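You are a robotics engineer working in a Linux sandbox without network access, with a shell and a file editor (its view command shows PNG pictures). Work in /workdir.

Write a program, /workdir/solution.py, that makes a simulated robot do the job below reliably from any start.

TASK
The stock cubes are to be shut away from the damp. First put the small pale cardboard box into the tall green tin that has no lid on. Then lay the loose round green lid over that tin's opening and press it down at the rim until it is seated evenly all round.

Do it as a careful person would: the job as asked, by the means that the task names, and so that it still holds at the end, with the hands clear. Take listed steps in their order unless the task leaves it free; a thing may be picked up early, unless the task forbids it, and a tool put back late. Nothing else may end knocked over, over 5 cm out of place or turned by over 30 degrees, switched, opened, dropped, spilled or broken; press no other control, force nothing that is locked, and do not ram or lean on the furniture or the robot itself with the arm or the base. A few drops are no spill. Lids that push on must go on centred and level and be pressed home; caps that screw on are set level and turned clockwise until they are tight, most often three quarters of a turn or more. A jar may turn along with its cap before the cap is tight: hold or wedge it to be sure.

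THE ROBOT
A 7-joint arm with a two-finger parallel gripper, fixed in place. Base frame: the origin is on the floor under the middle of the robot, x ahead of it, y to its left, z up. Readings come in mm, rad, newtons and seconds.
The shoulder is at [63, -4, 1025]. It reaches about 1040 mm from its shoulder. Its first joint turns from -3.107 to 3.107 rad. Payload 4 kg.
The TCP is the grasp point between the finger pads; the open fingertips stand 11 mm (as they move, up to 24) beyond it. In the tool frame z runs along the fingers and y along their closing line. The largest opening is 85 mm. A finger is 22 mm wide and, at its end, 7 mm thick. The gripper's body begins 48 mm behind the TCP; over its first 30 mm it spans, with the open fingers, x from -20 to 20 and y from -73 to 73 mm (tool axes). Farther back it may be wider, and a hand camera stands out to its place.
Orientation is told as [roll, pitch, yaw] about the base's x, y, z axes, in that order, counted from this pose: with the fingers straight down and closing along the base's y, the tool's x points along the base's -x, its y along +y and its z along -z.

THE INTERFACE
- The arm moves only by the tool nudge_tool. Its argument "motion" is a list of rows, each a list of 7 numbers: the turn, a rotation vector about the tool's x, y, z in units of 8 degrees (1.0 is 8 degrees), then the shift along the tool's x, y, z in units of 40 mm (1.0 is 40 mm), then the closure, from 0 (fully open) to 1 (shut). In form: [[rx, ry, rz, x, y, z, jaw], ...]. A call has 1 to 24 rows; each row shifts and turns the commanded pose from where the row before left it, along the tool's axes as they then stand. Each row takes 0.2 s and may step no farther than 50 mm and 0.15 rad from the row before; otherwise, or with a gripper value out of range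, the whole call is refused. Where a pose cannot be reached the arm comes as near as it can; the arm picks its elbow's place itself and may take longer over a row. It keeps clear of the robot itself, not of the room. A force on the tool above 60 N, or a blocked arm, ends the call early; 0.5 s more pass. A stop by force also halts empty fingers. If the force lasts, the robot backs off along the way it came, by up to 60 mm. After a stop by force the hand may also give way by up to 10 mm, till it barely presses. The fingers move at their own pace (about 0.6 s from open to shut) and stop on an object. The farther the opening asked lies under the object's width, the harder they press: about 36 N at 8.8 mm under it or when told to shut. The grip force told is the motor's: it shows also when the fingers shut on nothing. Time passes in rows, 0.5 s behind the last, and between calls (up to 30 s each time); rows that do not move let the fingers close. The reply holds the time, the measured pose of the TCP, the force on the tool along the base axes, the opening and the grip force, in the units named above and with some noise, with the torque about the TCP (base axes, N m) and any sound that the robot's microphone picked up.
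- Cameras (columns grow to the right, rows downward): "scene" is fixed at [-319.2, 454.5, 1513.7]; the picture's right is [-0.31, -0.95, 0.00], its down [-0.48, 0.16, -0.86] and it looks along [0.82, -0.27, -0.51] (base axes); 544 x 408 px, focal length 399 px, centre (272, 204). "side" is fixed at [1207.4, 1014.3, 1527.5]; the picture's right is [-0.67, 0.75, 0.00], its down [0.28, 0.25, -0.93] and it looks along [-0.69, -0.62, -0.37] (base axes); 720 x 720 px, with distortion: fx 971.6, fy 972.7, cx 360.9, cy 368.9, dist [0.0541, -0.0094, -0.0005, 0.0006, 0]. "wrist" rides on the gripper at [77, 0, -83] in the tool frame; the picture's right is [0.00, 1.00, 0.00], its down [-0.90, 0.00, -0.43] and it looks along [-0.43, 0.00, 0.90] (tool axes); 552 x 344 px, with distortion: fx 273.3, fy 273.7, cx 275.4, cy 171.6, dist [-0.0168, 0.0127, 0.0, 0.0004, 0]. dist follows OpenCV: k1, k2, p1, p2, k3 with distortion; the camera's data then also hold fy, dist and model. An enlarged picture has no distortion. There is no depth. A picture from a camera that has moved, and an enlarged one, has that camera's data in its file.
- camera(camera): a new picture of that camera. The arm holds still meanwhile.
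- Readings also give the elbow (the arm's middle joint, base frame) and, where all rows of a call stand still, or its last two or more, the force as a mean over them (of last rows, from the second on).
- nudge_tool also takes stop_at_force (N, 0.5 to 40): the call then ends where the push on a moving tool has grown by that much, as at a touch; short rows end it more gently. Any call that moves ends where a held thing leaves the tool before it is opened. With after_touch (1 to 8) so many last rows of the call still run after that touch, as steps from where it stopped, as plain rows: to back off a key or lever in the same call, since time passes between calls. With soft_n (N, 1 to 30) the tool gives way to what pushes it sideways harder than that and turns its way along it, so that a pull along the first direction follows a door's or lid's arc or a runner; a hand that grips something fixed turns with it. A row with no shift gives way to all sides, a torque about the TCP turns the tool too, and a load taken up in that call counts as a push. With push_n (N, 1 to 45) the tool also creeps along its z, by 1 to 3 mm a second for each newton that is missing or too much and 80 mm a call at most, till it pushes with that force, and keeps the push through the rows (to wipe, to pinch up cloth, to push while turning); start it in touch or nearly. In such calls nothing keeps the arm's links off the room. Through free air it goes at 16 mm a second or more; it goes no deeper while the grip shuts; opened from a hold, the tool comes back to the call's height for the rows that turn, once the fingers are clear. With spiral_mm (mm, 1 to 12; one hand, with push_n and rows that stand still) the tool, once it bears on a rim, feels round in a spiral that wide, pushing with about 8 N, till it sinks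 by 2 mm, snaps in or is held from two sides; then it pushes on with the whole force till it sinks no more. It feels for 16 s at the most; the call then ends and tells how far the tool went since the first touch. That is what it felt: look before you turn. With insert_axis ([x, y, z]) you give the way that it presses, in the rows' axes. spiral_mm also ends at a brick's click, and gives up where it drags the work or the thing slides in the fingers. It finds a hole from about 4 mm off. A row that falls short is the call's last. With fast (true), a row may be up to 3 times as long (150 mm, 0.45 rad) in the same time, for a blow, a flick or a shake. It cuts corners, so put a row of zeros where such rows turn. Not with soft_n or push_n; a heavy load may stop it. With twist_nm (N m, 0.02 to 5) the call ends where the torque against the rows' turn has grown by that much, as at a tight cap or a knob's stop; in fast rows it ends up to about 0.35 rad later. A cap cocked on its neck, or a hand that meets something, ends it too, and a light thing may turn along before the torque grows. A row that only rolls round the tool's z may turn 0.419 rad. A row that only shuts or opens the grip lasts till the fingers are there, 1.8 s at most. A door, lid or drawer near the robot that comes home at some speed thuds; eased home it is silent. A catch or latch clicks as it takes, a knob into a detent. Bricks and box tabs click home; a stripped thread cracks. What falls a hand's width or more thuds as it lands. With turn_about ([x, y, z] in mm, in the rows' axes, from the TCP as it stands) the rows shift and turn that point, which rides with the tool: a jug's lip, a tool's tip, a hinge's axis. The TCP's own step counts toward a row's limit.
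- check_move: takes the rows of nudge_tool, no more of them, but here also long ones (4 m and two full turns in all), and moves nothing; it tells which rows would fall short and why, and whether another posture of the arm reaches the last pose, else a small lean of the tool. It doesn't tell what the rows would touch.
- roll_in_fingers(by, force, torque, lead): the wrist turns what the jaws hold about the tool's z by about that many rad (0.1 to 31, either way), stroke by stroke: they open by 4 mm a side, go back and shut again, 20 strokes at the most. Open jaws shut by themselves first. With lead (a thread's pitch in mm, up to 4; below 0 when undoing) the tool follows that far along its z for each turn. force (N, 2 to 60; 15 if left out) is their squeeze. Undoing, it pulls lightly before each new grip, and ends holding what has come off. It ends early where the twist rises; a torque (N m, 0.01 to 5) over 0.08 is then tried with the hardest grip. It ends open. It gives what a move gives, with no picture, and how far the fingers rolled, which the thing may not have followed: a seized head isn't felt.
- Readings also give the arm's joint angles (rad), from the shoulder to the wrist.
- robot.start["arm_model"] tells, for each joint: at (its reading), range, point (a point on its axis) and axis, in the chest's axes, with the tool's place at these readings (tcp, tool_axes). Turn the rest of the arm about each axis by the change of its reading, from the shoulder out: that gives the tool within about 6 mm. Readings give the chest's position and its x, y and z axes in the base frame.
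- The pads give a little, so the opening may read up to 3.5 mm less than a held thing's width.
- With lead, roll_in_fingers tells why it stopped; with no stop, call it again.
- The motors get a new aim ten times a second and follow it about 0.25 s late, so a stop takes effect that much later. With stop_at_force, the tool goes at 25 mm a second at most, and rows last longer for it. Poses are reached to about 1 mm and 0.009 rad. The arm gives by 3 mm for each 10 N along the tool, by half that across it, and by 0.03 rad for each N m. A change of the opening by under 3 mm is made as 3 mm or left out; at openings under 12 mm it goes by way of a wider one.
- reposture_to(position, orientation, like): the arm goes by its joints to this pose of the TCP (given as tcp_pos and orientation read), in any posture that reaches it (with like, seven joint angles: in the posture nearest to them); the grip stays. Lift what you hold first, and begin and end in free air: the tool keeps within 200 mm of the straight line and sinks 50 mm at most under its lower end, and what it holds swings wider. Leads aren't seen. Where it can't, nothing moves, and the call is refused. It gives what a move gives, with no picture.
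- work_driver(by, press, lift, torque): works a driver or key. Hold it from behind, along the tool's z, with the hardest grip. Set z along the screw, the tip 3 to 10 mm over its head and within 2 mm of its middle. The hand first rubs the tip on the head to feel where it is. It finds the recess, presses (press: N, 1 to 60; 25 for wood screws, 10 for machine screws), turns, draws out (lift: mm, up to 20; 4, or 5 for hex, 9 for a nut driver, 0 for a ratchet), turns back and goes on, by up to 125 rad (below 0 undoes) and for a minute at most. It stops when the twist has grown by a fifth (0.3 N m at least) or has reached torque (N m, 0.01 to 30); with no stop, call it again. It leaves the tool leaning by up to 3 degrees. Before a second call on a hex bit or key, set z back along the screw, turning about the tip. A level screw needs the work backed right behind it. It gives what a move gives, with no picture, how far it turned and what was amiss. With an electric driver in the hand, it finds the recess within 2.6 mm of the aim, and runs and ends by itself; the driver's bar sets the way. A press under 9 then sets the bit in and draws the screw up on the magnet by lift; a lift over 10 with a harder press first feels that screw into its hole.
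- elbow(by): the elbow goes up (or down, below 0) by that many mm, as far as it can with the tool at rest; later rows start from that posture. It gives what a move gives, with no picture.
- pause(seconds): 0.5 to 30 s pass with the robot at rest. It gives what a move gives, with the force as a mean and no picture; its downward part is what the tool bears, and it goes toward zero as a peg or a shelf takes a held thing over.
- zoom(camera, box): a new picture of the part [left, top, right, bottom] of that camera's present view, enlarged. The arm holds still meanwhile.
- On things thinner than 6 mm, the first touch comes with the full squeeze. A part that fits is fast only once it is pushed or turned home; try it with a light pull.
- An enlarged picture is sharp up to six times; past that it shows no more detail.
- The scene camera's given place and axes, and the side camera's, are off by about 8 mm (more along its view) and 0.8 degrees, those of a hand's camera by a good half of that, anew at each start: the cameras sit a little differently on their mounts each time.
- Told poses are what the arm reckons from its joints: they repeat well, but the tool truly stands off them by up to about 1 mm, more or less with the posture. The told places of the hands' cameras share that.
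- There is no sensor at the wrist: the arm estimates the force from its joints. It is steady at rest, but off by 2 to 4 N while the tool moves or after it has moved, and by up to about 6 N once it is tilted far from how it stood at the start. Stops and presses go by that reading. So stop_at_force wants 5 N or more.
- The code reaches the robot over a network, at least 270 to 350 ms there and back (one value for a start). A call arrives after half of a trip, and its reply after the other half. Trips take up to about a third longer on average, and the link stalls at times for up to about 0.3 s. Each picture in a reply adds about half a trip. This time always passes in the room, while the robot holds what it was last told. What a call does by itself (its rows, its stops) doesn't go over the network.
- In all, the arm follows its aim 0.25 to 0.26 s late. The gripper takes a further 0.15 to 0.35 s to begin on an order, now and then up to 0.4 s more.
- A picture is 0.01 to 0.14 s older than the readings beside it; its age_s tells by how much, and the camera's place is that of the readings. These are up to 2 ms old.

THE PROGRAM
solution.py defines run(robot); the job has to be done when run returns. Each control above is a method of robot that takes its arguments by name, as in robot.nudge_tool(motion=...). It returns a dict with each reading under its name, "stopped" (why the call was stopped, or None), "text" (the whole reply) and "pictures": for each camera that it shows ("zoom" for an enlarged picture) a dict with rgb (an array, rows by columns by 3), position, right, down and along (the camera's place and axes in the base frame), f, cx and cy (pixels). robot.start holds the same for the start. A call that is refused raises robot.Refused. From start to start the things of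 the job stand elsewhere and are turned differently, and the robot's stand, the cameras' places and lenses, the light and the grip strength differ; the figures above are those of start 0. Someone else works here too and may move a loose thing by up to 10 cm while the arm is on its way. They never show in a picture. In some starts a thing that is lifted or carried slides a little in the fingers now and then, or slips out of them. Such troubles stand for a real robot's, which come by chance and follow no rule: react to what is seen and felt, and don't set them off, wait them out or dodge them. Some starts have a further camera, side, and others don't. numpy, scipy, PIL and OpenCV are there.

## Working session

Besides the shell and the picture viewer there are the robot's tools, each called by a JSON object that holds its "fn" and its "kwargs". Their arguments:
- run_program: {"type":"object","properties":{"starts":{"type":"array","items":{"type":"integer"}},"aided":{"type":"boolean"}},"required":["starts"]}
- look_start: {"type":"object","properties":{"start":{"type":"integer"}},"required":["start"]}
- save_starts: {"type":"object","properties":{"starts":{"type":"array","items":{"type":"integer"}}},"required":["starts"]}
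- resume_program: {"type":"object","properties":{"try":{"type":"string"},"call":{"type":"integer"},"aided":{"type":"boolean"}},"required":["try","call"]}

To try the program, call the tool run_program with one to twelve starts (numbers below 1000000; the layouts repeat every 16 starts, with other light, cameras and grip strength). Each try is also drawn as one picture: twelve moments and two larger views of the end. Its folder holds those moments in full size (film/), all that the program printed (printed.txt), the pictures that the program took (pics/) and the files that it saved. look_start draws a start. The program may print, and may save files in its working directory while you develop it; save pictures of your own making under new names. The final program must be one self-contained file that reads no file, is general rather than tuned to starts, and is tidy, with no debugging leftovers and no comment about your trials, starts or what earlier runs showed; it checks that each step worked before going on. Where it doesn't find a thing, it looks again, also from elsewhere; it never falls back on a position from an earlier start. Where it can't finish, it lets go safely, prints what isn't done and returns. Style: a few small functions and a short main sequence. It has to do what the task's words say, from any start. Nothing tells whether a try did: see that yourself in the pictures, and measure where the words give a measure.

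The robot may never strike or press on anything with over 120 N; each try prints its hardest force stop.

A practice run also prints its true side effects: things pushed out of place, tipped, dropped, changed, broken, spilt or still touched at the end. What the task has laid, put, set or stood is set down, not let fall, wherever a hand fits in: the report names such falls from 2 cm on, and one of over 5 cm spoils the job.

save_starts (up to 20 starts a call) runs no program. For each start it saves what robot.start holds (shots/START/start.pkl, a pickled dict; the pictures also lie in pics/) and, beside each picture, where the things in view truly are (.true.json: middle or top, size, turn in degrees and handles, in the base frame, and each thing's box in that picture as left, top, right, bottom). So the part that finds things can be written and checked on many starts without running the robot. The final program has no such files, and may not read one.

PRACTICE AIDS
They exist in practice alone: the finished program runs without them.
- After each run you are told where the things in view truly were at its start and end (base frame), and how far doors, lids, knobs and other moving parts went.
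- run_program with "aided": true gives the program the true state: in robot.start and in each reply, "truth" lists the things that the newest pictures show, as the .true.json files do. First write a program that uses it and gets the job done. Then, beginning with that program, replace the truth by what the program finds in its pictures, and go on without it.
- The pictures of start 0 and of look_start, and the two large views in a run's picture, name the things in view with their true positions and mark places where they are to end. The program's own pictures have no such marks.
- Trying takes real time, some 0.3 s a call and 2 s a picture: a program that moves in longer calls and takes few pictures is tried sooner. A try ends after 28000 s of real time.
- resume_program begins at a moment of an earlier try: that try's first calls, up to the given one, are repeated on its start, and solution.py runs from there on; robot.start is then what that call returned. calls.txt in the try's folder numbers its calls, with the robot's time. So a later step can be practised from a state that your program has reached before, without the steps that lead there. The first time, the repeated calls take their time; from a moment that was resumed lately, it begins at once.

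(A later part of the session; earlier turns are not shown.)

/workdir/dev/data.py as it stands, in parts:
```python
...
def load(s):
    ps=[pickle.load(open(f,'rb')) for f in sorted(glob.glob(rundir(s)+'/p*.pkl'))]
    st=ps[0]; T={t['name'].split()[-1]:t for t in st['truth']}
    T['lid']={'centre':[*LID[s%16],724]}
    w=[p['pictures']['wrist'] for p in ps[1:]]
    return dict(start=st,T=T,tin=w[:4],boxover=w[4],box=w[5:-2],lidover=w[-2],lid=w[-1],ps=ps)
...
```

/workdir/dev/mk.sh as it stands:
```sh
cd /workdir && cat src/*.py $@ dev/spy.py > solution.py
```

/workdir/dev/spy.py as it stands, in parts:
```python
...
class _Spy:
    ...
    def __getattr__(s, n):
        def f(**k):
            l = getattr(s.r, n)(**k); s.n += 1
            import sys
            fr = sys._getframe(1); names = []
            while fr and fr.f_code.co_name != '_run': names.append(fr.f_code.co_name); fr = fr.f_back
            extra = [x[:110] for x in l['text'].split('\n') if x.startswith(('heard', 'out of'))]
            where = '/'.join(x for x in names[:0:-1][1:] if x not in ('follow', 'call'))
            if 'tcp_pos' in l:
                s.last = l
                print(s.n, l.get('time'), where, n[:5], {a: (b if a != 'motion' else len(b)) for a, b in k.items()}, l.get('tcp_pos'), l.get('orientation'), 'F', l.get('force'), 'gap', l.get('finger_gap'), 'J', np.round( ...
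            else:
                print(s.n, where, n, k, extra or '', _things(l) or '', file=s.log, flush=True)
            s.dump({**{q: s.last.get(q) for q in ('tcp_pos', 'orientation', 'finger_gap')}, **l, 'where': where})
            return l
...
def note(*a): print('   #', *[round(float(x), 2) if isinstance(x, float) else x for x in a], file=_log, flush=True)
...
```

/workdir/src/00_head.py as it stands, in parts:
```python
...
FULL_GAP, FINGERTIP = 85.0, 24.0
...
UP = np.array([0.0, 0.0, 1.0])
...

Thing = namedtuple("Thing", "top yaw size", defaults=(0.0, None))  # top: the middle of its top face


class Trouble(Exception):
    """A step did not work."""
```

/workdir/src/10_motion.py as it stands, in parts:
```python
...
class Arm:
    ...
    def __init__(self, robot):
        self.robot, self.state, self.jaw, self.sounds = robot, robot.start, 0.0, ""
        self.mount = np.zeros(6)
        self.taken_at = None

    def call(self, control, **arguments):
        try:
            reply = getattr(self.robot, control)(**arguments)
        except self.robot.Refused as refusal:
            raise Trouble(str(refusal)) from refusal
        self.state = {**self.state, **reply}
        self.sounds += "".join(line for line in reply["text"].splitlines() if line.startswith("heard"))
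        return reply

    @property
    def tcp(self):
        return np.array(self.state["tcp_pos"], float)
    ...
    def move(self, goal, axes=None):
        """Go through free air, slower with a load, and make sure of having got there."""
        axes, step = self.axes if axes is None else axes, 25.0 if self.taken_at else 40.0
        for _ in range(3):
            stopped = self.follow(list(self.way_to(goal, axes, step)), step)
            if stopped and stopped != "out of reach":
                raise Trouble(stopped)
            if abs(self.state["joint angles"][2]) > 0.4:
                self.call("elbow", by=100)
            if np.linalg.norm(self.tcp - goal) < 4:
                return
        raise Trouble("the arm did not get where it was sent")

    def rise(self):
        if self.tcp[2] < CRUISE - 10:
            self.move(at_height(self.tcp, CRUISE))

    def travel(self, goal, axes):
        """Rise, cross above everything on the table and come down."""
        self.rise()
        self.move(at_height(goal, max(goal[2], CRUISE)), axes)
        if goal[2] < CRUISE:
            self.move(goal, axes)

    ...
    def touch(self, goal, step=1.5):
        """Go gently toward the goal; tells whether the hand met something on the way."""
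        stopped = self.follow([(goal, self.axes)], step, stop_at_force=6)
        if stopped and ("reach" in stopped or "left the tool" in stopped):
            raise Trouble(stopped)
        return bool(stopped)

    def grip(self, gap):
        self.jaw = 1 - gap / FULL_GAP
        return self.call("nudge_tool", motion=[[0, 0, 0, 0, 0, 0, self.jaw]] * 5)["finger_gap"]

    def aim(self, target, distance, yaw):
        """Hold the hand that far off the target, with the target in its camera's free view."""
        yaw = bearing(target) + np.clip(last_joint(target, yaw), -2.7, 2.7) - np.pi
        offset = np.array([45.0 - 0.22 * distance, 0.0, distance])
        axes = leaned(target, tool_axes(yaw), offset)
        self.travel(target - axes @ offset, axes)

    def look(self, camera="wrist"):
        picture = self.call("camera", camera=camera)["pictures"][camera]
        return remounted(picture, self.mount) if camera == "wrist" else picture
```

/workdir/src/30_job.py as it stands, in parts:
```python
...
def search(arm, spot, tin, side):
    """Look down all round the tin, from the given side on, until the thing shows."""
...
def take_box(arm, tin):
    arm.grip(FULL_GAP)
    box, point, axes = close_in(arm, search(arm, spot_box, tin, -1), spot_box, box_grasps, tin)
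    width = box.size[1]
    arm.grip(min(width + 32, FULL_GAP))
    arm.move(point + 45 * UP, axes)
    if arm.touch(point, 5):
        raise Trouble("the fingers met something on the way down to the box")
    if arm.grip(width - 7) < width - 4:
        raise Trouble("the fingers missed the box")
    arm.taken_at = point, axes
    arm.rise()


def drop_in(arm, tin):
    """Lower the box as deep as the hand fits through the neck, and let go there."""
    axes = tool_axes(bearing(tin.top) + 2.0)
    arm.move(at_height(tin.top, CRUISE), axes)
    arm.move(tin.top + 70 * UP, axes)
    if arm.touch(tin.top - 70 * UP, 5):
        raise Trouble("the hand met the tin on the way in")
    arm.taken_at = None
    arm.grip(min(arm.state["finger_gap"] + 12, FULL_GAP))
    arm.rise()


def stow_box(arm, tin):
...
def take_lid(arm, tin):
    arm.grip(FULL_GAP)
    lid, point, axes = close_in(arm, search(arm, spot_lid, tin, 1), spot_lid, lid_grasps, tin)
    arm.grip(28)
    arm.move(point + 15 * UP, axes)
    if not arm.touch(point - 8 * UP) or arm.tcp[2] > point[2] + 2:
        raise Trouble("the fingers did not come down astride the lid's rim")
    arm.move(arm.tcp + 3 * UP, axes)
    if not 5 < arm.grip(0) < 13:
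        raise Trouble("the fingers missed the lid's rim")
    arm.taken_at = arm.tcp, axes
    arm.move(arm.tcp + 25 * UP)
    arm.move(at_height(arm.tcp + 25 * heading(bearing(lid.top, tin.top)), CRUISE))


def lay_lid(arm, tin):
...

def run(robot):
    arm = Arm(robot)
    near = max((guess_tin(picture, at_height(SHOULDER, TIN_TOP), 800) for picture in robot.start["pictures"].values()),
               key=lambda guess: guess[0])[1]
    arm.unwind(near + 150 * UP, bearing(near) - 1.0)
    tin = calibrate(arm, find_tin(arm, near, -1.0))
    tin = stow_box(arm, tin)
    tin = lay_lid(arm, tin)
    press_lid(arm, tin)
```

```bash
cd /workdir && grep -E '#|camera|heard' runs/030_start28/log.txt | cut -c1-220
```

```text
3 find_tin/look camera {'camera': 'wrist'}  [('box', [631.0, 129.0, 756.0], 152.0, 0), ('tin', [462.0, 310.0, 894.0], 86.0, 0)]
   # tin 0.37 [ 465.  305. 1068.]
   # tin fit [462.95 307.21] 107 117
5 calibrate/look camera {'camera': 'wrist'}  [('box', [631.0, 129.0, 756.0], 152.0, 0), ('tin', [462.0, 310.0, 894.0], 86.0, 0)]
7 calibrate/look camera {'camera': 'wrist'}  [('box', [631.0, 129.0, 756.0], 152.0, 0), ('tin', [462.0, 310.0, 894.0], 86.0, 0)]
10 calibrate/look camera {'camera': 'wrist'}  [('box', [631.0, 129.0, 756.0], 152.0, 0), ('tin', [462.0, 310.0, 894.0], 86.0, 0)]
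13 calibrate/look camera {'camera': 'wrist'}  [('box', [631.0, 129.0, 756.0], 152.0, 0), ('tin', [462.0, 310.0, 894.0], 86.0, 0)]
   # cal [460.8  310.77   0.87  -0.45   0.25   0.71  -0.07  -0.06] 0.94
   # tin 0.32 [ 462.95  312.21 1068.  ]
   # tin fit [460.77 310.7 ] 113 120
17 stow_box/take_box/search/look camera {'camera': 'wrist'}  [('box', [631.0, 129.0, 756.0], 152.0, 0), ('tin', [462.0, 310.0, 894.0], 86.0, 0)]
   # box 1.36 Thing(top=array([630.82, 127.04, 792.  ]), yaw=np.float64(2.722713633111154), size=(88.0, 24.0, 72.0))
   # grasp 33.41 0 [631.82 128.04 777.  ] [ 0. -0.  0.]
20 stow_box/take_box/close_in/look camera {'camera': 'wrist'}  [('box', [631.0, 129.0, 756.0], 152.0, 0), ('tin', [462.0, 310.0, 894.0], 86.0, 0)]
   # box 1.18 Thing(top=array([631.82, 128.04, 792.  ]), yaw=np.float64(2.722713633111154), size=(88.0, 24.0, 72.0))
```

```bash
cd /workdir && tail -6 runs/030_start28/log.txt | cut -c1-300; grep -h grip runs/005_start12/printed.txt | head
```

```text
   # box 1.18 Thing(top=array([631.82, 128.04, 792.  ]), yaw=np.float64(2.722713633111154), size=(88.0, 24.0, 72.0))
21 47.1 stow_box/take_box/grip nudge {'motion': 5} [631.9, 127.2, 866.9] [0.002, 0.003, 2.653] F [0.3, -2.2, -1.0] gap 56.0 J [0.4, 0.8, 0.4, 1.2, -0.3, 1.1, -0.5]  
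22 48.3 stow_box/take_box/move nudge {'motion': 2} [632.7, 127.4, 821.6] [0.002, 0.002, 2.653] F [-0.3, -1.3, 1.4] gap 56.0 J [0.4, 0.9, 0.4, 1.3, -0.3, 1.0, -0.5]  
23 50.9 stow_box/take_box/touch nudge {'motion': 9, 'stop_at_force': 6} [632.4, 127.3, 776.6] [0.002, 0.003, 2.653] F [-0.5, -1.3, -0.2] gap 56.0 J [0.4, 0.9, 0.3, 1.3, -0.3, 0.9, -0.5]  
24 53.3 stow_box/take_box/grip nudge {'motion': 5} [632.6, 127.4, 776.8] [0.002, 0.003, 2.653] F [-0.8, -0.8, -0.3] gap 23.6 J [0.4, 0.9, 0.3, 1.3, -0.3, 0.9, -0.5]  
25 54.8 stow_box/take_box/rise/move nudge {'motion': 16} [632.8, 127.0, 867.9] [0.0, 0.002, 2.653] F [0.3, -0.8, 1.8] gap 14.4 J [0.4, 0.8, 0.4, 1.2, -0.3, 1.1, -0.5] stopped in row 4: the held thing left the tool; the commanded pose is  
grip 50 50.0 0.0 [630.9, 127.7, 880.3] F [0.7, 0.8, 0.5]
grip 18 23.7 14.2 [630.5, 128.5, 790.4] F [1.3, 1.3, 0.9]
grip 34 34.4 0.0 [462.0, 310.5, 1000.3] F [0.1, 0.4, 0.9]
grip_force: 0.0
```

```bash
cd /workdir && sed -i "s/'gap', l.get('finger_gap'),/'gap', l.get('finger_gap'), l.get('grip_force'),/" dev/spy.py; tail -4 runs/030_start28/calls.txt | cut -c1-400; ls runs/030_start28/film
```

```text
22 48.3 s nudge_tool
23 50.9 s nudge_tool
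24 53.3 s nudge_tool
25 54.8 s nudge_tool
00_0s.png
01_15s.png
02_15s.png
03_22s.png
04_27s.png
05_32s.png
06_32s.png
07_38s.png
08_44s.png
09_51s.png
10_51s.png
11_55s.png
```

View /workdir/runs/030_start28/film.png

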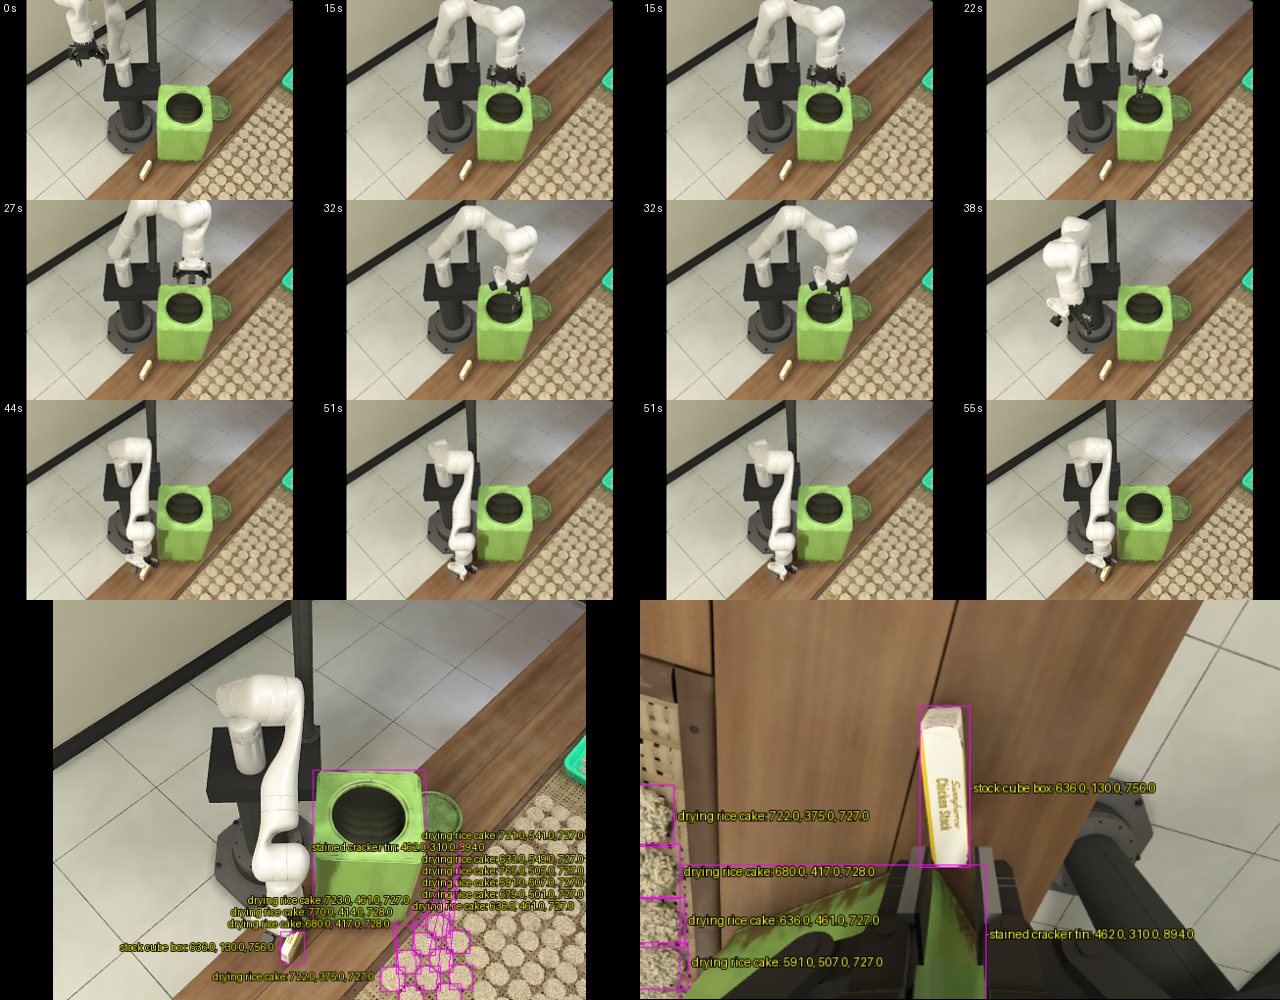

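```bash
cd /workdir && python - <<'EOF'
s=open('src/00_head.py').read()
s=s.replace('''its top face

''','''its top face
Load = namedtuple("Load", "point axes gap")  # where it was taken, and the opening on it

''')
open('src/00_head.py','w').write(s)
s=open('src/10_motion.py').read()
s=s.replace("self.taken_at = None","self.load = None").replace("if self.taken_at else","if self.load else")
s=s.replace('''if line.startswith("heard"))
''','''if line.startswith("heard"))
        if self.load and (self.state["finger_gap"] < self.load.gap - 4.5 or "left the tool" in str(reply["stopped"])):
            self.load = None
            raise Trouble("the load slipped out of the fingers")
''')
s=s.replace('''        if stopped and ("reach" in stopped or "left the tool" in stopped):''','''        if stopped == "out of reach":''')
s=s.replace('''    def grip(self, gap):
        self.jaw = 1 - gap / FULL_GAP
        return self.call("nudge_tool", motion=[[0, 0, 0, 0, 0, 0, self.jaw]] * 5)["finger_gap"]
''','''    def grip(self, gap):
        self.jaw, self.load = 1 - min(gap / FULL_GAP, 1.0), None
        self.call("nudge_tool", motion=[[0, 0, 0, 0, 0, 0, self.jaw]] * 5)

    def take(self, gap, least, most):
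        """Close to that gap on a thing whose thickness is within those bounds."""
        self.grip(gap)
        if not least < self.state["finger_gap"] < most:
            raise Trouble("the fingers did not close on the thing")
        self.load = Load(self.tcp, self.axes, self.state["finger_gap"])

    def release(self):
        self.grip(self.state["finger_gap"] + 12)
''')
open('src/10_motion.py','w').write(s)
s=open('src/30_job.py').read()
s=s.replace('''    if arm.grip(width - 7) < width - 4:
        raise Trouble("the fingers missed the box")
    arm.taken_at = point, axes
''','''    arm.take(width - 7, width - 4, width + 8)
''').replace("arm.grip(min(width + 32, FULL_GAP))","arm.grip(width + 32)")
s=s.replace('''    arm.taken_at = None
    arm.grip(min(arm.state["finger_gap"] + 12, FULL_GAP))
''','''    arm.release()
''')
s=s.replace('''    if not 5 < arm.grip(0) < 13:
        raise Trouble("the fingers missed the lid's rim")
    arm.taken_at = arm.tcp, axes
''','''    arm.take(0, 5, 13)
''')
s=s.replace('''    arm.taken_at = None
    arm.grip(20)
''','''    arm.release()
''')
s=s.replace('''def run(robot):''','''def let_go(arm):
    """Set any load down where it was taken, and lift the hand clear."""
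    if arm.load:
        point, axes, _ = arm.load
        arm.travel(point + 50 * UP, axes)
        arm.touch(point, 3)
    arm.release()
    arm.rise()


def persist(step, arm, tin):
    for _ in range(4):
        try:
            return step(arm, tin)
        except Trouble as trouble:
            note("TROUBLE", trouble)
            last = trouble
            let_go(arm)
    raise last


def run(robot):''')
s=s.replace("tin = stow_box(arm, tin)","tin = persist(stow_box, arm, tin)").replace("tin = lay_lid(arm, tin)","tin = persist(lay_lid, arm, tin)")
open('src/30_job.py','w').write(s)
EOF
sh dev/mk.sh
```

```text
(no output)
```

{"fn": "run_program", "kwargs": {"starts": [28], "aided": true}}

```text
start 28: the program ran to its end; ended at 327 s after 155 calls; force stops 0; side effects: none; picture: runs/031_start28/film.png
truly, at the start (base frame, mm): stock cube box middle [631.0, 129.0, 756.0], turned 152.0 degrees; stained cracker tin middle [462.0, 310.0, 894.0], turned 86.0 degrees
truly, at the end (base frame, mm): stock cube box middle [468.0, 306.0, 760.0], turned 156.0 degrees; stained cracker tin middle [462.0, 311.0, 894.0], turned 86.0 degrees; stained tin lid middle [461.0, 311.0, 1068.0], turned 109.0 degrees
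truly, parts that move: dial turns from 0 (shut) to 355 (open) degrees: 0 at the start, 0 to 0 on the way, 0 at the end
```

```bash
cd /workdir && grep -E '#|camera|heard|take/grip' runs/031_start28/log.txt | tail -n +14| sed -e "s/camera {'camera': 'wrist'}//" -e "s/('box'[^)]*),//" -e "s/('tin'[^)]*),//"| cut -c1-200
```

```text
21 persist/stow_box/take_box/close_in/look   [ ('tin', [462.0, 310.0, 894.0], 86.0, 0)]
   # box 1.22 Thing(top=array([631.67, 128.19, 792.  ]), yaw=np.float64(2.722713633111154), size=(88.0, 24.0, 72.0))
25 53.1 persist/stow_box/take_box/take/grip nudge {'motion': 5} [635.1, 126.1, 777.5] [0.002, 0.006, 2.653] F [-0.9, -1.0, 1.0] gap 23.6 23.7 J [0.4, 0.9, 0.3, 1.3, -0.3, 1.0, -0.5]  
   # TROUBLE the load slipped out of the fingers
31 persist/stow_box/take_box/search/look   [ ('tin', [462.0, 310.0, 894.0], 86.0, 0)]
   # box 1.26 Thing(top=array([626.67, 123.19, 792.  ]), yaw=np.float64(2.722713633111154), size=(88.0, 24.0, 72.0))
   # grasp 35.64 0 [627.67 124.19 777.  ] [ 0. -0.  0.]
34 persist/stow_box/take_box/close_in/look   [ ('tin', [462.0, 310.0, 894.0], 86.0, 0)]
   # box 1.3 Thing(top=array([627.67, 124.19, 792.  ]), yaw=np.float64(2.722713633111154), size=(88.0, 24.0, 72.0))
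38 78.2 persist/stow_box/take_box/take/grip nudge {'motion': 5} [628.4, 122.8, 777.6] [-0.004, -0.003, 2.693] F [0.4, -0.2, 0.0] gap 23.6 24.1 J [0.4, 0.9, 0.3, 1.3, -0.3, 0.9, -0.4]  
41 persist/stow_box/find_tin/look   [ ('tin', [462.0, 310.0, 894.0], 86.0, 0)]
   # tin 0.27 [ 455.54  310.77 1068.  ]
   # tin fit [460.65 310.41] 91 106
46 97.6 persist/stow_box/drop_in/release/grip nudge {'motion': 5} [460.1, 309.5, 998.6] [0.002, 0.0, 2.658] F [0.9, 0.4, -0.2] gap 36.0 0.0 J [0.9, 0.5, 0.3, 1.3, -0.2, 1.3, -1.0]  ['heard: thud']
50 persist/stow_box/look   [ ('tin', [462.0, 310.0, 894.0], 86.0, 0)]
53 persist/lay_lid/take_lid/search/look   [ ('tin', [462.0, 310.0, 894.0], 86.0, 0)]
   # lid 0.32 [252.59 539.51 727.5 ]
   # lid fit [252.33 538.25] 106 120
   # grasp 72.95 0 [224.74 461.04 747.5 ] [ 0. -0.  0.]
56 persist/lay_lid/take_lid/close_in/look   [  ('lid', [255.0, 537.0, 724.0], 135.0, 0)]
   # lid 0.35 [252.33 538.25 727.5 ]
   # lid fit [253.36 537.18] 114 114
61 127.5 persist/lay_lid/take_lid/take/grip nudge {'motion': 5} [225.4, 460.3, 747.0] [-0.002, -0.003, -0.346] F [0.8, -0.7, 0.8] gap 9.2 40.7 J [1.1, 0.8, -0.2, 1.7, 0.3, 0.6, 1.4]  
64 persist/lay_lid/look   [  ('lid', [229.0, 552.0, 1130.0], 142.0, 12)]
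   # held [10.9 -0.5 -4.9] [-1.1 -0.3] 46 58 [ 229.   553.6 1131.9] [-0.06 -0.19 -0.98]
66 persist/lay_lid/find_tin/look   [  ('lid', [528.0, 349.0, 1154.0], 110.0, 10)]
   # tin 0.11 [ 455.65  315.41 1068.  ]
   # tin fit [460.69 311.57] 73 73
68 persist/lay_lid/look   [  ('lid', [459.0, 311.0, 1104.0], 109.0, 1)]
70 persist/lay_lid/look   [  ('lid', [460.0, 312.0, 1082.0], 110.0, 2)]
   # laid True [ 0.88 -0.43  4.66]
72 persist/lay_lid/look   [  ('lid', [461.0, 310.0, 1070.0], 109.0, 1)]
78 persist/lay_lid/look   [  ('lid', [461.0, 311.0, 1068.0], 109.0, 0)]
   # felt 112 [-0.4 -0.4 -0.2 -0.3]
100 203.6 press_lid/move nudge {'motion': 1} [496.4, 264.7, 1105.7] [0.08, 0.0, -0.913] F [0.5, -1.2, -1.0] gap 0.0 33.1 J [0.4, 0.4, -0.2, 1.1, 0.1, 1.5, 1.6]  ['heard: snap']
   # felt 60 [-3.1 -3.3 -3.3 -3.5]
   # pressed heard: thudheard: snap
   # pressed heard: thudheard: snap
   # pressed heard: thudheard: snap
   # pressed heard: thudheard: snap
   # felt 60 [-3.2 -3.1 -3.1 -3.2]
   # felt 82 [4.2 4.4 4.5 4.3]
155 press_lid/look   [  ('lid', [461.0, 311.0, 1068.0], 109.0, 0)]
```

```bash
cd /workdir && awk '$1>=88 && $1<=132' runs/031_start28/log.txt | sed -e 's/press_lid\///' -e 's/J \[[^]]*\]//' -e 's/\[0.0[0-9]*, [-0-9.]*, -0.9[0-9]*\]//' | cut -c1-190
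```

```text
88 177.3 move nudge {'motion': 1} [530.2, 222.7, 1109.3]  F [1.0, -0.7, 0.0] gap 0.0 33.1   
89 179.0 feel/move nudge {'motion': 4} [546.2, 380.8, 1107.4]  F [0.6, -0.5, -1.0] gap 0.0 32.9   
90 182.9 feel/touch nudge {'motion': 19, 'stop_at_force': 6} [545.9, 381.0, 1091.6]  F [-0.5, -0.8, 2.2] gap 0.0 32.9  stopped in row 16: the force on the tool changed by as much as was ask 
91 183.9 move nudge {'motion': 1} [546.3, 381.2, 1109.0]  F [-0.6, -1.4, -1.8] gap 0.0 33.7   
92 185.5 feel/move nudge {'motion': 4} [421.0, 356.7, 1109.1]  F [0.5, -0.5, -1.6] gap 0.0 33.1   
93 189.6 feel/touch nudge {'motion': 20, 'stop_at_force': 6} [421.6, 356.7, 1088.8]  F [-0.9, -0.5, 2.5] gap 0.0 33.4  stopped in row 16: the force on the tool changed by as much as was ask 
94 190.6 move nudge {'motion': 1} [421.8, 356.8, 1106.3]  F [0.4, -1.2, 0.0] gap 0.0 32.9   
95 192.0 feel/move nudge {'motion': 3} [412.6, 272.3, 1108.2]  F [-1.0, 1.4, 0.1] gap 0.0 32.8   
96 196.0 feel/touch nudge {'motion': 19, 'stop_at_force': 6} [412.7, 272.8, 1088.6]  F [2.0, -2.2, 2.8] gap 0.0 33.0  stopped in row 16: the force on the tool changed by as much as was ask 
97 197.0 move nudge {'motion': 1} [412.4, 272.8, 1107.0]  F [0.5, -0.4, -1.8] gap 0.0 32.6   
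98 198.3 feel/move nudge {'motion': 3} [497.6, 262.8, 1107.1]  F [-1.5, -0.2, 0.6] gap 0.0 33.2   
99 202.6 feel/touch nudge {'motion': 19, 'stop_at_force': 6} [496.2, 264.4, 1088.6]  F [-0.2, -1.3, 2.7] gap 0.0 32.8  stopped in row 17: the force on the tool changed by as much as was ask 
100 203.6 move nudge {'motion': 1} [496.4, 264.7, 1105.7]  F [0.5, -1.2, -1.0] gap 0.0 33.1   ['heard: snap']
101 204.9 feel/move nudge {'motion': 3} [505.4, 347.9, 1107.5]  F [0.3, -0.9, 0.1] gap 0.0 32.9   
102 209.3 feel/touch nudge {'motion': 19, 'stop_at_force': 6} [505.7, 347.4, 1088.4]  F [-0.7, 0.6, 1.7] gap 0.0 33.0  stopped in row 18: the force on the tool changed by as much as was ask 
103 211.1 move nudge {'motion': 1} [505.8, 347.5, 1107.6]  F [0.1, -0.6, -1.4] gap 0.0 32.7   
104 212.6 feel/move nudge {'motion': 3} [422.1, 358.5, 1108.6]  F [0.5, 0.5, 1.5] gap 0.0 32.9   
105 216.9 feel/touch nudge {'motion': 20, 'stop_at_force': 6} [422.6, 358.8, 1088.4] [-0.004, -0.001, -0.909] F [1.4, -1.5, 1.0] gap 0.0 30.1  stopped in row 18: the force on the tool change
106 219.3 press_lid nudge {'motion': 8, 'push_n': 20} [422.4, 358.6, 1088.0]  F [0.5, -3.2, 20.0] gap 0.0 31.1   
107 221.7 press_lid nudge {'motion': 8, 'push_n': 30} [422.3, 358.5, 1087.9]  F [-0.4, -4.4, 30.5] gap 0.0 31.2   
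108 224.1 press_lid nudge {'motion': 8, 'push_n': 42} [421.8, 358.3, 1087.9]  F [-1.6, -6.1, 42.7] gap 0.0 30.8   
109 226.3 back_off nudge {'motion': 3} [422.5, 359.6, 1095.6]  F [-0.8, -0.4, -0.3] gap 0.0 32.6   
110 227.8 feel/move nudge {'motion': 3} [413.1, 272.6, 1108.1]  F [1.9, 0.3, -1.8] gap 0.0 32.7   
111 231.9 feel/touch nudge {'motion': 19, 'stop_at_force': 6} [413.5, 272.8, 1088.4] [-0.003, 0.002, -0.909] F [0.3, 0.1, 0.4] gap 0.0 30.8  stopped in row 16: the force on the tool changed 
112 234.2 press_lid nudge {'motion': 8, 'push_n': 20} [413.3, 272.6, 1088.0]  F [-1.4, -2.1, 20.0] gap 0.0 30.5   
113 236.6 press_lid nudge {'motion': 8, 'push_n': 30} [413.2, 272.6, 1087.9]  F [-2.6, -3.4, 30.1] gap 0.0 30.7   
114 239.0 press_lid nudge {'motion': 8, 'push_n': 42} [413.2, 272.5, 1088.2]  F [-3.8, -4.7, 41.7] gap 0.0 31.3   
115 240.4 back_off nudge {'motion': 3} [412.7, 273.1, 1098.8]  F [0.7, -0.6, 0.2] gap 0.0 33.0   
116 241.8 feel/move nudge {'motion': 3} [499.8, 263.8, 1106.6] [-0.005, 0.005, -0.909] F [-0.4, -0.5, 1.5] gap 0.0 32.8   
117 246.0 feel/touch nudge {'motion': 18, 'stop_at_force': 6} [499.9, 263.6, 1088.5]  F [-0.7, -0.3, 1.6] gap 0.0 31.3  stopped in row 17: the force on the tool changed by as much as was ask
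118 248.4 press_lid nudge {'motion': 8, 'push_n': 20} [499.9, 263.6, 1088.1]  F [-2.8, -2.1, 19.9] gap 0.0 31.2   
119 250.8 press_lid nudge {'motion': 8, 'push_n': 30} [499.8, 263.5, 1088.0]  F [-3.4, -1.5, 30.1] gap 0.0 30.3   
120 253.2 press_lid nudge {'motion': 8, 'push_n': 42} [499.8, 263.5, 1088.0]  F [-5.0, -3.9, 41.9] gap 0.0 30.9   
121 254.5 back_off nudge {'motion': 3} [500.0, 263.6, 1096.5] [-0.002, 0.005, -0.91] F [0.9, -0.7, -1.8] gap 0.0 33.4   
122 255.9 feel/move nudge {'motion': 3} [508.2, 350.8, 1107.0] [-0.007, -0.002, -0.909] F [-0.7, -0.7, -0.7] gap 0.0 33.2   
123 260.2 feel/touch nudge {'motion': 19, 'stop_at_force': 6} [507.8, 350.2, 1088.6] [-0.005, 0.0, -0.909] F [-1.6, 0.2, 1.4] gap 0.0 30.9  stopped in row 17: the force on the tool changed b
124 262.6 press_lid nudge {'motion': 8, 'push_n': 20} [507.5, 350.1, 1088.2]  F [-2.3, -0.7, 19.3] gap 0.0 31.4   
125 265.0 press_lid nudge {'motion': 8, 'push_n': 30} [507.7, 350.0, 1088.0]  F [-3.7, -2.4, 30.9] gap 0.0 30.6   
126 267.4 press_lid nudge {'motion': 8, 'push_n': 42} [507.5, 349.9, 1087.9]  F [-3.6, -2.8, 41.7] gap 0.0 30.8   
127 268.8 back_off nudge {'motion': 3} [508.0, 350.6, 1093.8] [-0.003, 0.0, -0.909] F [0.0, 0.2, -0.6] gap 0.0 33.1   
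128 270.1 feel/move nudge {'motion': 3} [420.5, 356.9, 1107.0]  F [1.0, -0.7, 0.3] gap 0.0 32.6   
129 274.5 feel/touch nudge {'motion': 19, 'stop_at_force': 6} [421.6, 357.4, 1088.7]  F [0.6, 0.0, 0.6] gap 0.0 32.6  stopped in row 18: the force on the tool changed by as much as was ask 
130 275.5 move nudge {'motion': 1} [421.2, 357.2, 1105.8]  F [0.2, -0.3, -1.2] gap 0.0 33.2   
131 277.1 feel/move nudge {'motion': 3} [413.2, 272.4, 1108.7]  F [-1.1, -0.2, 0.5] gap 0.0 32.9   
132 281.6 feel/touch nudge {'motion': 20, 'stop_at_force': 6} [412.8, 272.8, 1088.8]  F [0.5, -0.9, 1.8] gap 0.0 32.7  stopped in row 18: the force on the tool changed by as much as was ask 
```

```bash
cd /workdir && cat > dev/rep.py <<'EOF'
import sys,glob,re
for d in sorted(glob.glob(f'runs/{sys.argv[1]}_start*'),key=lambda x:int(x.split('start')[1])):
    L=open(d+'/log.txt').read().split('\n'); out=[]; lid=None
    for l in L:
        m=re.search(r"\('lid', (\[.*?\]), [-\d.]+, (\d+)\)",l)
        if m: lid=(m.group(1),m.group(2))
        if 'heard' in l and not l.startswith('   #'): out.append('{%s@%s %s}'%(re.search(r'heard: ([^\']*)',l).group(1),l.split()[0],l.split()[2].split('/')[-1]))
        if not l.startswith('   #'): continue
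        w=l[5:]
        if w.startswith('cal'): out.append('cal '+w.split()[-1])
        elif w.startswith(('tin fit','lid fit')): out.append('('+'/'.join(w.split()[-2:])+')')
        elif w.startswith(('tin','lid ','box')): out.append(' '.join(w.split()[:2]))
        elif w.startswith('grasp'): out.append('room %s/%s'%tuple(w.split()[1:3]))
        elif w.startswith('pressed'): pass
        elif w.startswith('held'): out.append('\n    '+w+' TRUE '+str(lid)+'\n    ')
        else: out.append('| '+w)
    print(d[5:],re.sub(r' +',' ',' '.join(out)),'END',lid)
EOF
```

```text
(no output)
```

{"fn": "run_program", "kwargs": {"starts": [16,17,18,23,25,26,27,30], "aided": true}}

```text
start 16: the program ran to its end; ended at 308 s after 148 calls; force stops 0; side effects: none; picture: runs/032_start16/film.png
truly, at the start (base frame, mm): stock cube box middle [550.0, 127.0, 756.0], turned -119.0 degrees; stained cracker tin middle [482.0, 329.0, 895.0], turned -65.0 degrees
truly, at the end (base frame, mm): stock cube box middle [492.0, 324.0, 761.0], turned -24.0 degrees; stained cracker tin middle [483.0, 329.0, 895.0], turned -65.0 degrees; stained tin lid middle [481.0, 328.0, 1070.0], turned 108.0 degrees
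truly, parts that move: dial turns from 0 (shut) to 355 (open) degrees: 0 at the start, 0 to 0 on the way, 0 at the end

start 17: the program ran to its end; ended at 312 s after 149 calls; force stops 0; side effects: none; picture: runs/032_start17/film.png
truly, at the start (base frame, mm): stock cube box middle [660.0, 154.0, 756.0], turned -156.0 degrees; stained cracker tin middle [458.0, 307.0, 894.0], turned -16.0 degrees
truly, at the end (base frame, mm): stock cube box middle [456.0, 309.0, 760.0], turned 152.0 degrees; stained cracker tin middle [458.0, 307.0, 894.0], turned -16.0 degrees; stained tin lid middle [459.0, 307.0, 1066.0], turned 97.0 degrees
truly, parts that move: dial turns from 0 (shut) to 355 (open) degrees: 0 at the start, 0 to 0 on the way, 0 at the end

start 18: the program ran to its end; ended at 337 s after 163 calls; force stops 0; side effects: none; picture: runs/032_start18/film.png
truly, at the start (base frame, mm): stock cube box middle [576.0, 213.0, 756.0], turned -34.0 degrees; stained cracker tin middle [453.0, 382.0, 894.0], turned 135.0 degrees
truly, at the end (base frame, mm): stock cube box middle [460.0, 389.0, 760.0], turned -20.0 degrees; stained cracker tin middle [453.0, 382.0, 894.0], turned 135.0 degrees; stained tin lid middle [453.0, 382.0, 1068.0], turned 112.0 degrees
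truly, parts that move: dial turns from 0 (shut) to 355 (open) degrees: 0 at the start, 0 to 0 on the way, 0 at the end

start 23: the program ran to its end; ended at 326 s after 166 calls; force stops 0; side effects: none; picture: runs/032_start23/film.png
truly, at the start (base frame, mm): stock cube box middle [683.0, 219.0, 756.0], turned -29.0 degrees; stained cracker tin middle [364.0, 371.0, 894.0], turned -146.0 degrees
truly, at the end (base frame, mm): stock cube box middle [359.0, 373.0, 760.0], turned -19.0 degrees; stained cracker tin middle [364.0, 372.0, 894.0], turned -146.0 degrees; stained tin lid middle [364.0, 372.0, 1066.0], turned 126.0 degrees
truly, parts that move: dial turns from 0 (shut) to 355 (open) degrees: 0 at the start, 0 to 0 on the way, 0 at the end

start 25: the program crashed; ended at 68 s after 40 calls; force stops 0; side effects: none; picture: runs/032_start25/film.png
truly, at the start (base frame, mm): stock cube box middle [798.0, 116.0, 756.0], turned -28.0 degrees; stained cracker tin middle [566.0, 330.0, 895.0], turned -54.0 degrees
truly, at the end (base frame, mm): stock cube box middle [901.0, 179.0, 732.0], turned -22.0 degrees; stained cracker tin middle [566.0, 330.0, 895.0], turned -54.0 degrees
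truly, parts that move: dial turns from 0 (shut) to 355 (open) degrees: 0 at the start, 0 to 0 on the way, 0 at the end; kitchen scale tare button slides from 0 (shut) to 2 (open) mm: -0 at the start, -0 to -0 on the way, -0 at the end
Traceback (most recent call last):
  File "solution.py", line 689, in _run
    return _main(spy)
  File "solution.py", line 656, in run
    tin = persist(stow_box, arm, tin)
  File "solution.py", line 647, in persist
    raise last
  File "solution.py", line 642, in persist
    return step(arm, tin)
  File "solution.py", line 534, in stow_box
    take_box(arm, tin)
    ~~~~~~~~^^^^^^^^^^
  File "solution.py", line 512, in take_box
    box, point, axes = close_in(arm, search(arm, spot_box, tin, -1), spot_box, box_grasps, tin)
                       ~~~~~~~~^^^^^^^^^^^^^^^^^^^^^^^^^^^^^^^^^^^^^^^^^^^^^^^^^^^^^^^^^^^^^^^^
  File "solution.py", line 480, in close_in
    point, axes = best_grasp(grasps(thing), tin)
                  ~~~~~~~~~~^^^^^^^^^^^^^^^^^^^^
  File "solution.py", line 492, in best_grasp
    rated = [(clearance(point, axes, tin), awkward, point, axes) for point, axes, awkward in grasps
                                                                                             ^^^^^^
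  File "solution.py", line 507, in box_grasps
    yield point, leaned(point, tool_axes(box.yaw + flip, tilt)), 20 * abs(pitch) + 50 * abs(roll)
                 ~~~~~~^^^^^^^^^^^^^^^^^^^^^^^^^^^^^^^^^^^^^^^^
  File "solution.py", line 97, in leaned
    raise Trouble("a place is out of reach")
<run_path>.Trouble: a place is out of reach

start 26: the program ran to its end; ended at 306 s after 153 calls; force stops 0; side effects: none; picture: runs/032_start26/film.png
truly, at the start (base frame, mm): stock cube box middle [710.0, 215.0, 758.0], turned -75.0 degrees; stained cracker tin middle [432.0, 276.0, 894.0], turned 46.0 degrees
truly, at the end (base frame, mm): stock cube box middle [425.0, 280.0, 760.0], turned -26.0 degrees; stained cracker tin middle [432.0, 277.0, 894.0], turned 46.0 degrees; stained tin lid middle [432.0, 277.0, 1068.0], turned 101.0 degrees
truly, parts that move: dial turns from 0 (shut) to 355 (open) degrees: 0 at the start, 0 to 0 on the way, 0 at the end

start 27: the program ran to its end; ended at 312 s after 147 calls; force stops 0; side effects: none; picture: runs/032_start27/film.png
truly, at the start (base frame, mm): stock cube box middle [716.0, 1.0, 756.0], turned -83.0 degrees; stained cracker tin middle [595.0, 293.0, 895.0], turned -60.0 degrees
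truly, at the end (base frame, mm): stock cube box middle [608.0, 316.0, 738.0], turned -10.0 degrees; stained cracker tin middle [595.0, 293.0, 895.0], turned -60.0 degrees; stained tin lid middle [594.0, 292.0, 1068.0], turned 104.0 degrees
truly, parts that move: dial turns from 0 (shut) to 355 (open) degrees: 0 at the start, 0 to 0 on the way, 0 at the end

start 30: the program ran to its end; ended at 347 s after 161 calls; force stops 0; side effects: none; picture: runs/032_start30/film.png
truly, at the start (base frame, mm): stock cube box middle [760.0, 213.0, 756.0], turned -159.0 degrees; stained cracker tin middle [418.0, 346.0, 894.0], turned 83.0 degrees
truly, at the end (base frame, mm): stock cube box middle [417.0, 347.0, 760.0], turned 158.0 degrees; stained cracker tin middle [418.0, 346.0, 894.0], turned 83.0 degrees; stained tin lid middle [418.0, 346.0, 1068.0], turned 103.0 degrees
truly, parts that move: dial turns from 0 (shut) to 355 (open) degrees: 0 at the start, 0 to 0 on the way, 0 at the end
```

```bash
cd /workdir && python dev/rep.py 032
```

```text
032_start16 tin 0.51 (111/120) tin 0.43 (112/120) cal 0.92 tin 0.33 (112/120) box 1.2 room 27.48/0 box 1.29 room 34.2/0 box 1.43 tin 0.3 (99/106) {thud@38 grip} lid 0.34 (119/120) room 30.48/0 lid 0.33 (112/112) 
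 held [ 8. 0.1 -3.9] [-2.3 2.5] 46 61 [ 264.2 516.8 1133.6] [-0.06 -0.13 -0.99] TRUE ('[264.0, 517.0, 1132.0]', '9')
 tin 0.11 (72/73) | laid True [-0.13 0.35 2.53] | felt 112 [2.9 1.3 1.1 2.3] | felt 60 [ 2.6 1.5 -1.6 0. ] | felt 60 [ 2.6 1.4 -1.7 -0.7] | felt 82 [5.7 4.5 4.3 5.2] END ('[481.0, 328.0, 1070.0]', '1')
032_start17 tin 0.37 (105/106) cal 0.96 tin 0.28 (92/100) box 1.14 room 32.57/0 box 0.91 tin 0.23 (88/94) {thud@35 grip} lid 0.34 (119/120) room 126.65/0 lid 0.33 (112/112) 
 held [12.1 0. -1. ] [ 1.1 -1. ] 51 59 [ 201. 588.9 1130.7] [-0.06 -0.21 -0.98] TRUE ('[200.0, 586.0, 1129.0]', '12')
 tin 0.07 tin 0.13 (61/61) | laid True [-0.08 -0.37 6.01] | felt 112 [-0.7 -0.3 -0.5 -0.8] | felt 60 [-3.3 -3.4 -3.6 -3.8] {snap@103 back_off} | felt 60 [-5.6 -5.3 -5.5 -5.7] | felt 82 [1.8 2.3 2.3 2.2] END ('[459.0, 307.0, 1066.0]', '0')
032_start18 tin 0.24 (84/86) tin 0.32 (119/120) cal 0.94 tin 0.28 (98/108) box 0.94 room 33.19/0 box 0.82 room 35.72/0 box 0.86 room 39.49/0 box 0.87 room 35.72/0 box 0.91 | TROUBLE it is no longer where it was seen box 0.9 room 33.19/0 box 0.82 tin 0.28 (90/102) {thud@53 grip} lid 0.31 (62/120) room 35.34/0 lid 0.38 (115/115) 
 held [ 9.8 -1.1 -3.2] [0.3 0. ] 46 59 [ 231.4 553.5 1134.3] [-0.04 -0.17 -0.99] TRUE ('[230.0, 552.0, 1133.0]', '10')
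 tin 0.11 (74/74) | laid True [0.55 0.69 4.55] | felt 112 [ 0.3 0.2 0.2 -0. ] {snap@102 move} | felt 60 [-2.9 -3. -3. -2.9] | felt 60 [-2.8 -3. -2.6 -2.8] | felt 82 [4.8 4.7 4.9 4.9] END ('[453.0, 382.0, 1068.0]', '0')
032_start23 tin 0.31 (54/113) cal 0.89 tin 0.31 (109/120) box 1.21 room 109.08/0 box 1.01 room 102.08/0 box 1.11 tin 0.27 (93/106) {thud@38 grip} lid 0.29 (100/120) room 37.27/2.0 lid 0.33 (114/114) 
 held [11.3 0.7 6.3] [-0.9 0.7] 58 69 [ 210.4 586.2 1129.7] [-0.13 -0.15 -0.98] TRUE ('[208.0, 585.0, 1128.0]', '12')
 tin 0.15 (71/76) | laid True [-0.07 -0.17 4.23] | felt 112 [ 0. 0.1 0.1 -0.2] | felt 60 [-1.8 -0.1 -2.3 -3.2] {snap@130 back_off} | felt 60 [-4.9 -4.9 -4.9 -4.8] | felt 82 [2.7 2.7 2.6 2.8] END ('[364.0, 372.0, 1066.0]', '0')
032_start25 tin 0.24 (41/90) tin 0.33 (42/112) cal 0.91 tin 0.28 (103/114) box 1.1 room 52.84/0 box 1.19 {thud@26 move} | TROUBLE the load slipped out of the fingers box 0.94 | TROUBLE a place is out of reach box 0.95 | TROUBLE a place is out of reach box 0.88 | TROUBLE a place is out of reach END None
032_start26 tin 0.31 (119/120) tin 0.31 (120/120) cal 0.95 tin 0.25 (112/120) box 1.06 room 34.2/0 box 0.95 room 46.36/0 box 1.05 tin 0.25 (98/106) {thud@37 grip} lid 0.33 (117/120) room 95.3/0 lid 0.34 (113/114) 
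 held [ 7.1 -0.2 -1.9] [-0.2 -0.2] 49 56 [ 197.1 520.6 1137.1] [-0.03 -0.12 -0.99] TRUE ('[197.0, 519.0, 1135.0]', '8')
 tin 0.07 tin 0.05 tin 0.11 (75/76) | laid True [ 0.73 -0.23 4.81] | felt 112 [-0.6 -0.3 -0.4 -0.3] {snap@92 move} | felt 60 [-3.2 -3.1 -3.1 -3.4] | felt 60 [-3.1 -3.1 -3.2 -3.3] | felt 82 [4.4 4.5 4.5 4.3] END ('[432.0, 277.0, 1068.0]', '0')
032_start27 tin 0.32 (53/115) tin 0.33 (49/114) cal 0.9 tin 0.26 (101/110) box 1.27 room 104.96/0 box 1.16 tin 0.26 (94/107) {thud@36 grip} lid 0.36 (120/120) room 137.98/0 lid 0.34 (114/114) 
 held [ 6. -0.3 -2.8] [-1.5 1.2] 39 45 [ 301.9 550.8 1136.6] [-0.05 -0.1 -0.99] TRUE ('[300.0, 551.0, 1135.0]', '6')
 tin 0.09 (73/77) | laid True [-0.23 -0.73 3.21] | felt 112 [3.3 1.7 1.5 2.9] | felt 60 [-0.1 -1.1 -1.1 -0.4] {snap@102 move} | felt 60 [-2.1 -2.9 -2.9 -2.4] | felt 82 [5.7 4.9 4.8 5.6] END ('[594.0, 292.0, 1068.0]', '1')
032_start30 tin 0.33 (99/102) cal 0.95 tin 0.26 (86/96) box 1.19 room 39.09/0 box 1.02 tin 0.2 (90/94) {thud@35 grip} lid 0.32 (68/120) room 63.82/0 lid 0.34 (113/113) | TROUBLE the load slipped out of the fingers lid 0.32 (63/120) room 69.34/0 lid 0.35 (112/113) 
 held [11.4 -0.7 -0.8] [ 0.1 -1.1] 44 50 [ 194.1 579.3 1130.6] [-0.05 -0.2 -0.98] TRUE ('[194.0, 578.0, 1128.0]', '12')
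 tin 0.09 (65/67) | laid True [ 0.18 -0.06 6.46] | felt 112 [0.1 0.2 0.2 0. ] {snap@106 move} | felt 60 [-2.8 -2.9 -2.8 -2.7] | felt 60 [-2.7 -2.9 -2.5 -2.6] | felt 82 [5. 4.9 4.8 4.8] END ('[418.0, 346.0, 1068.0]', '0')
```

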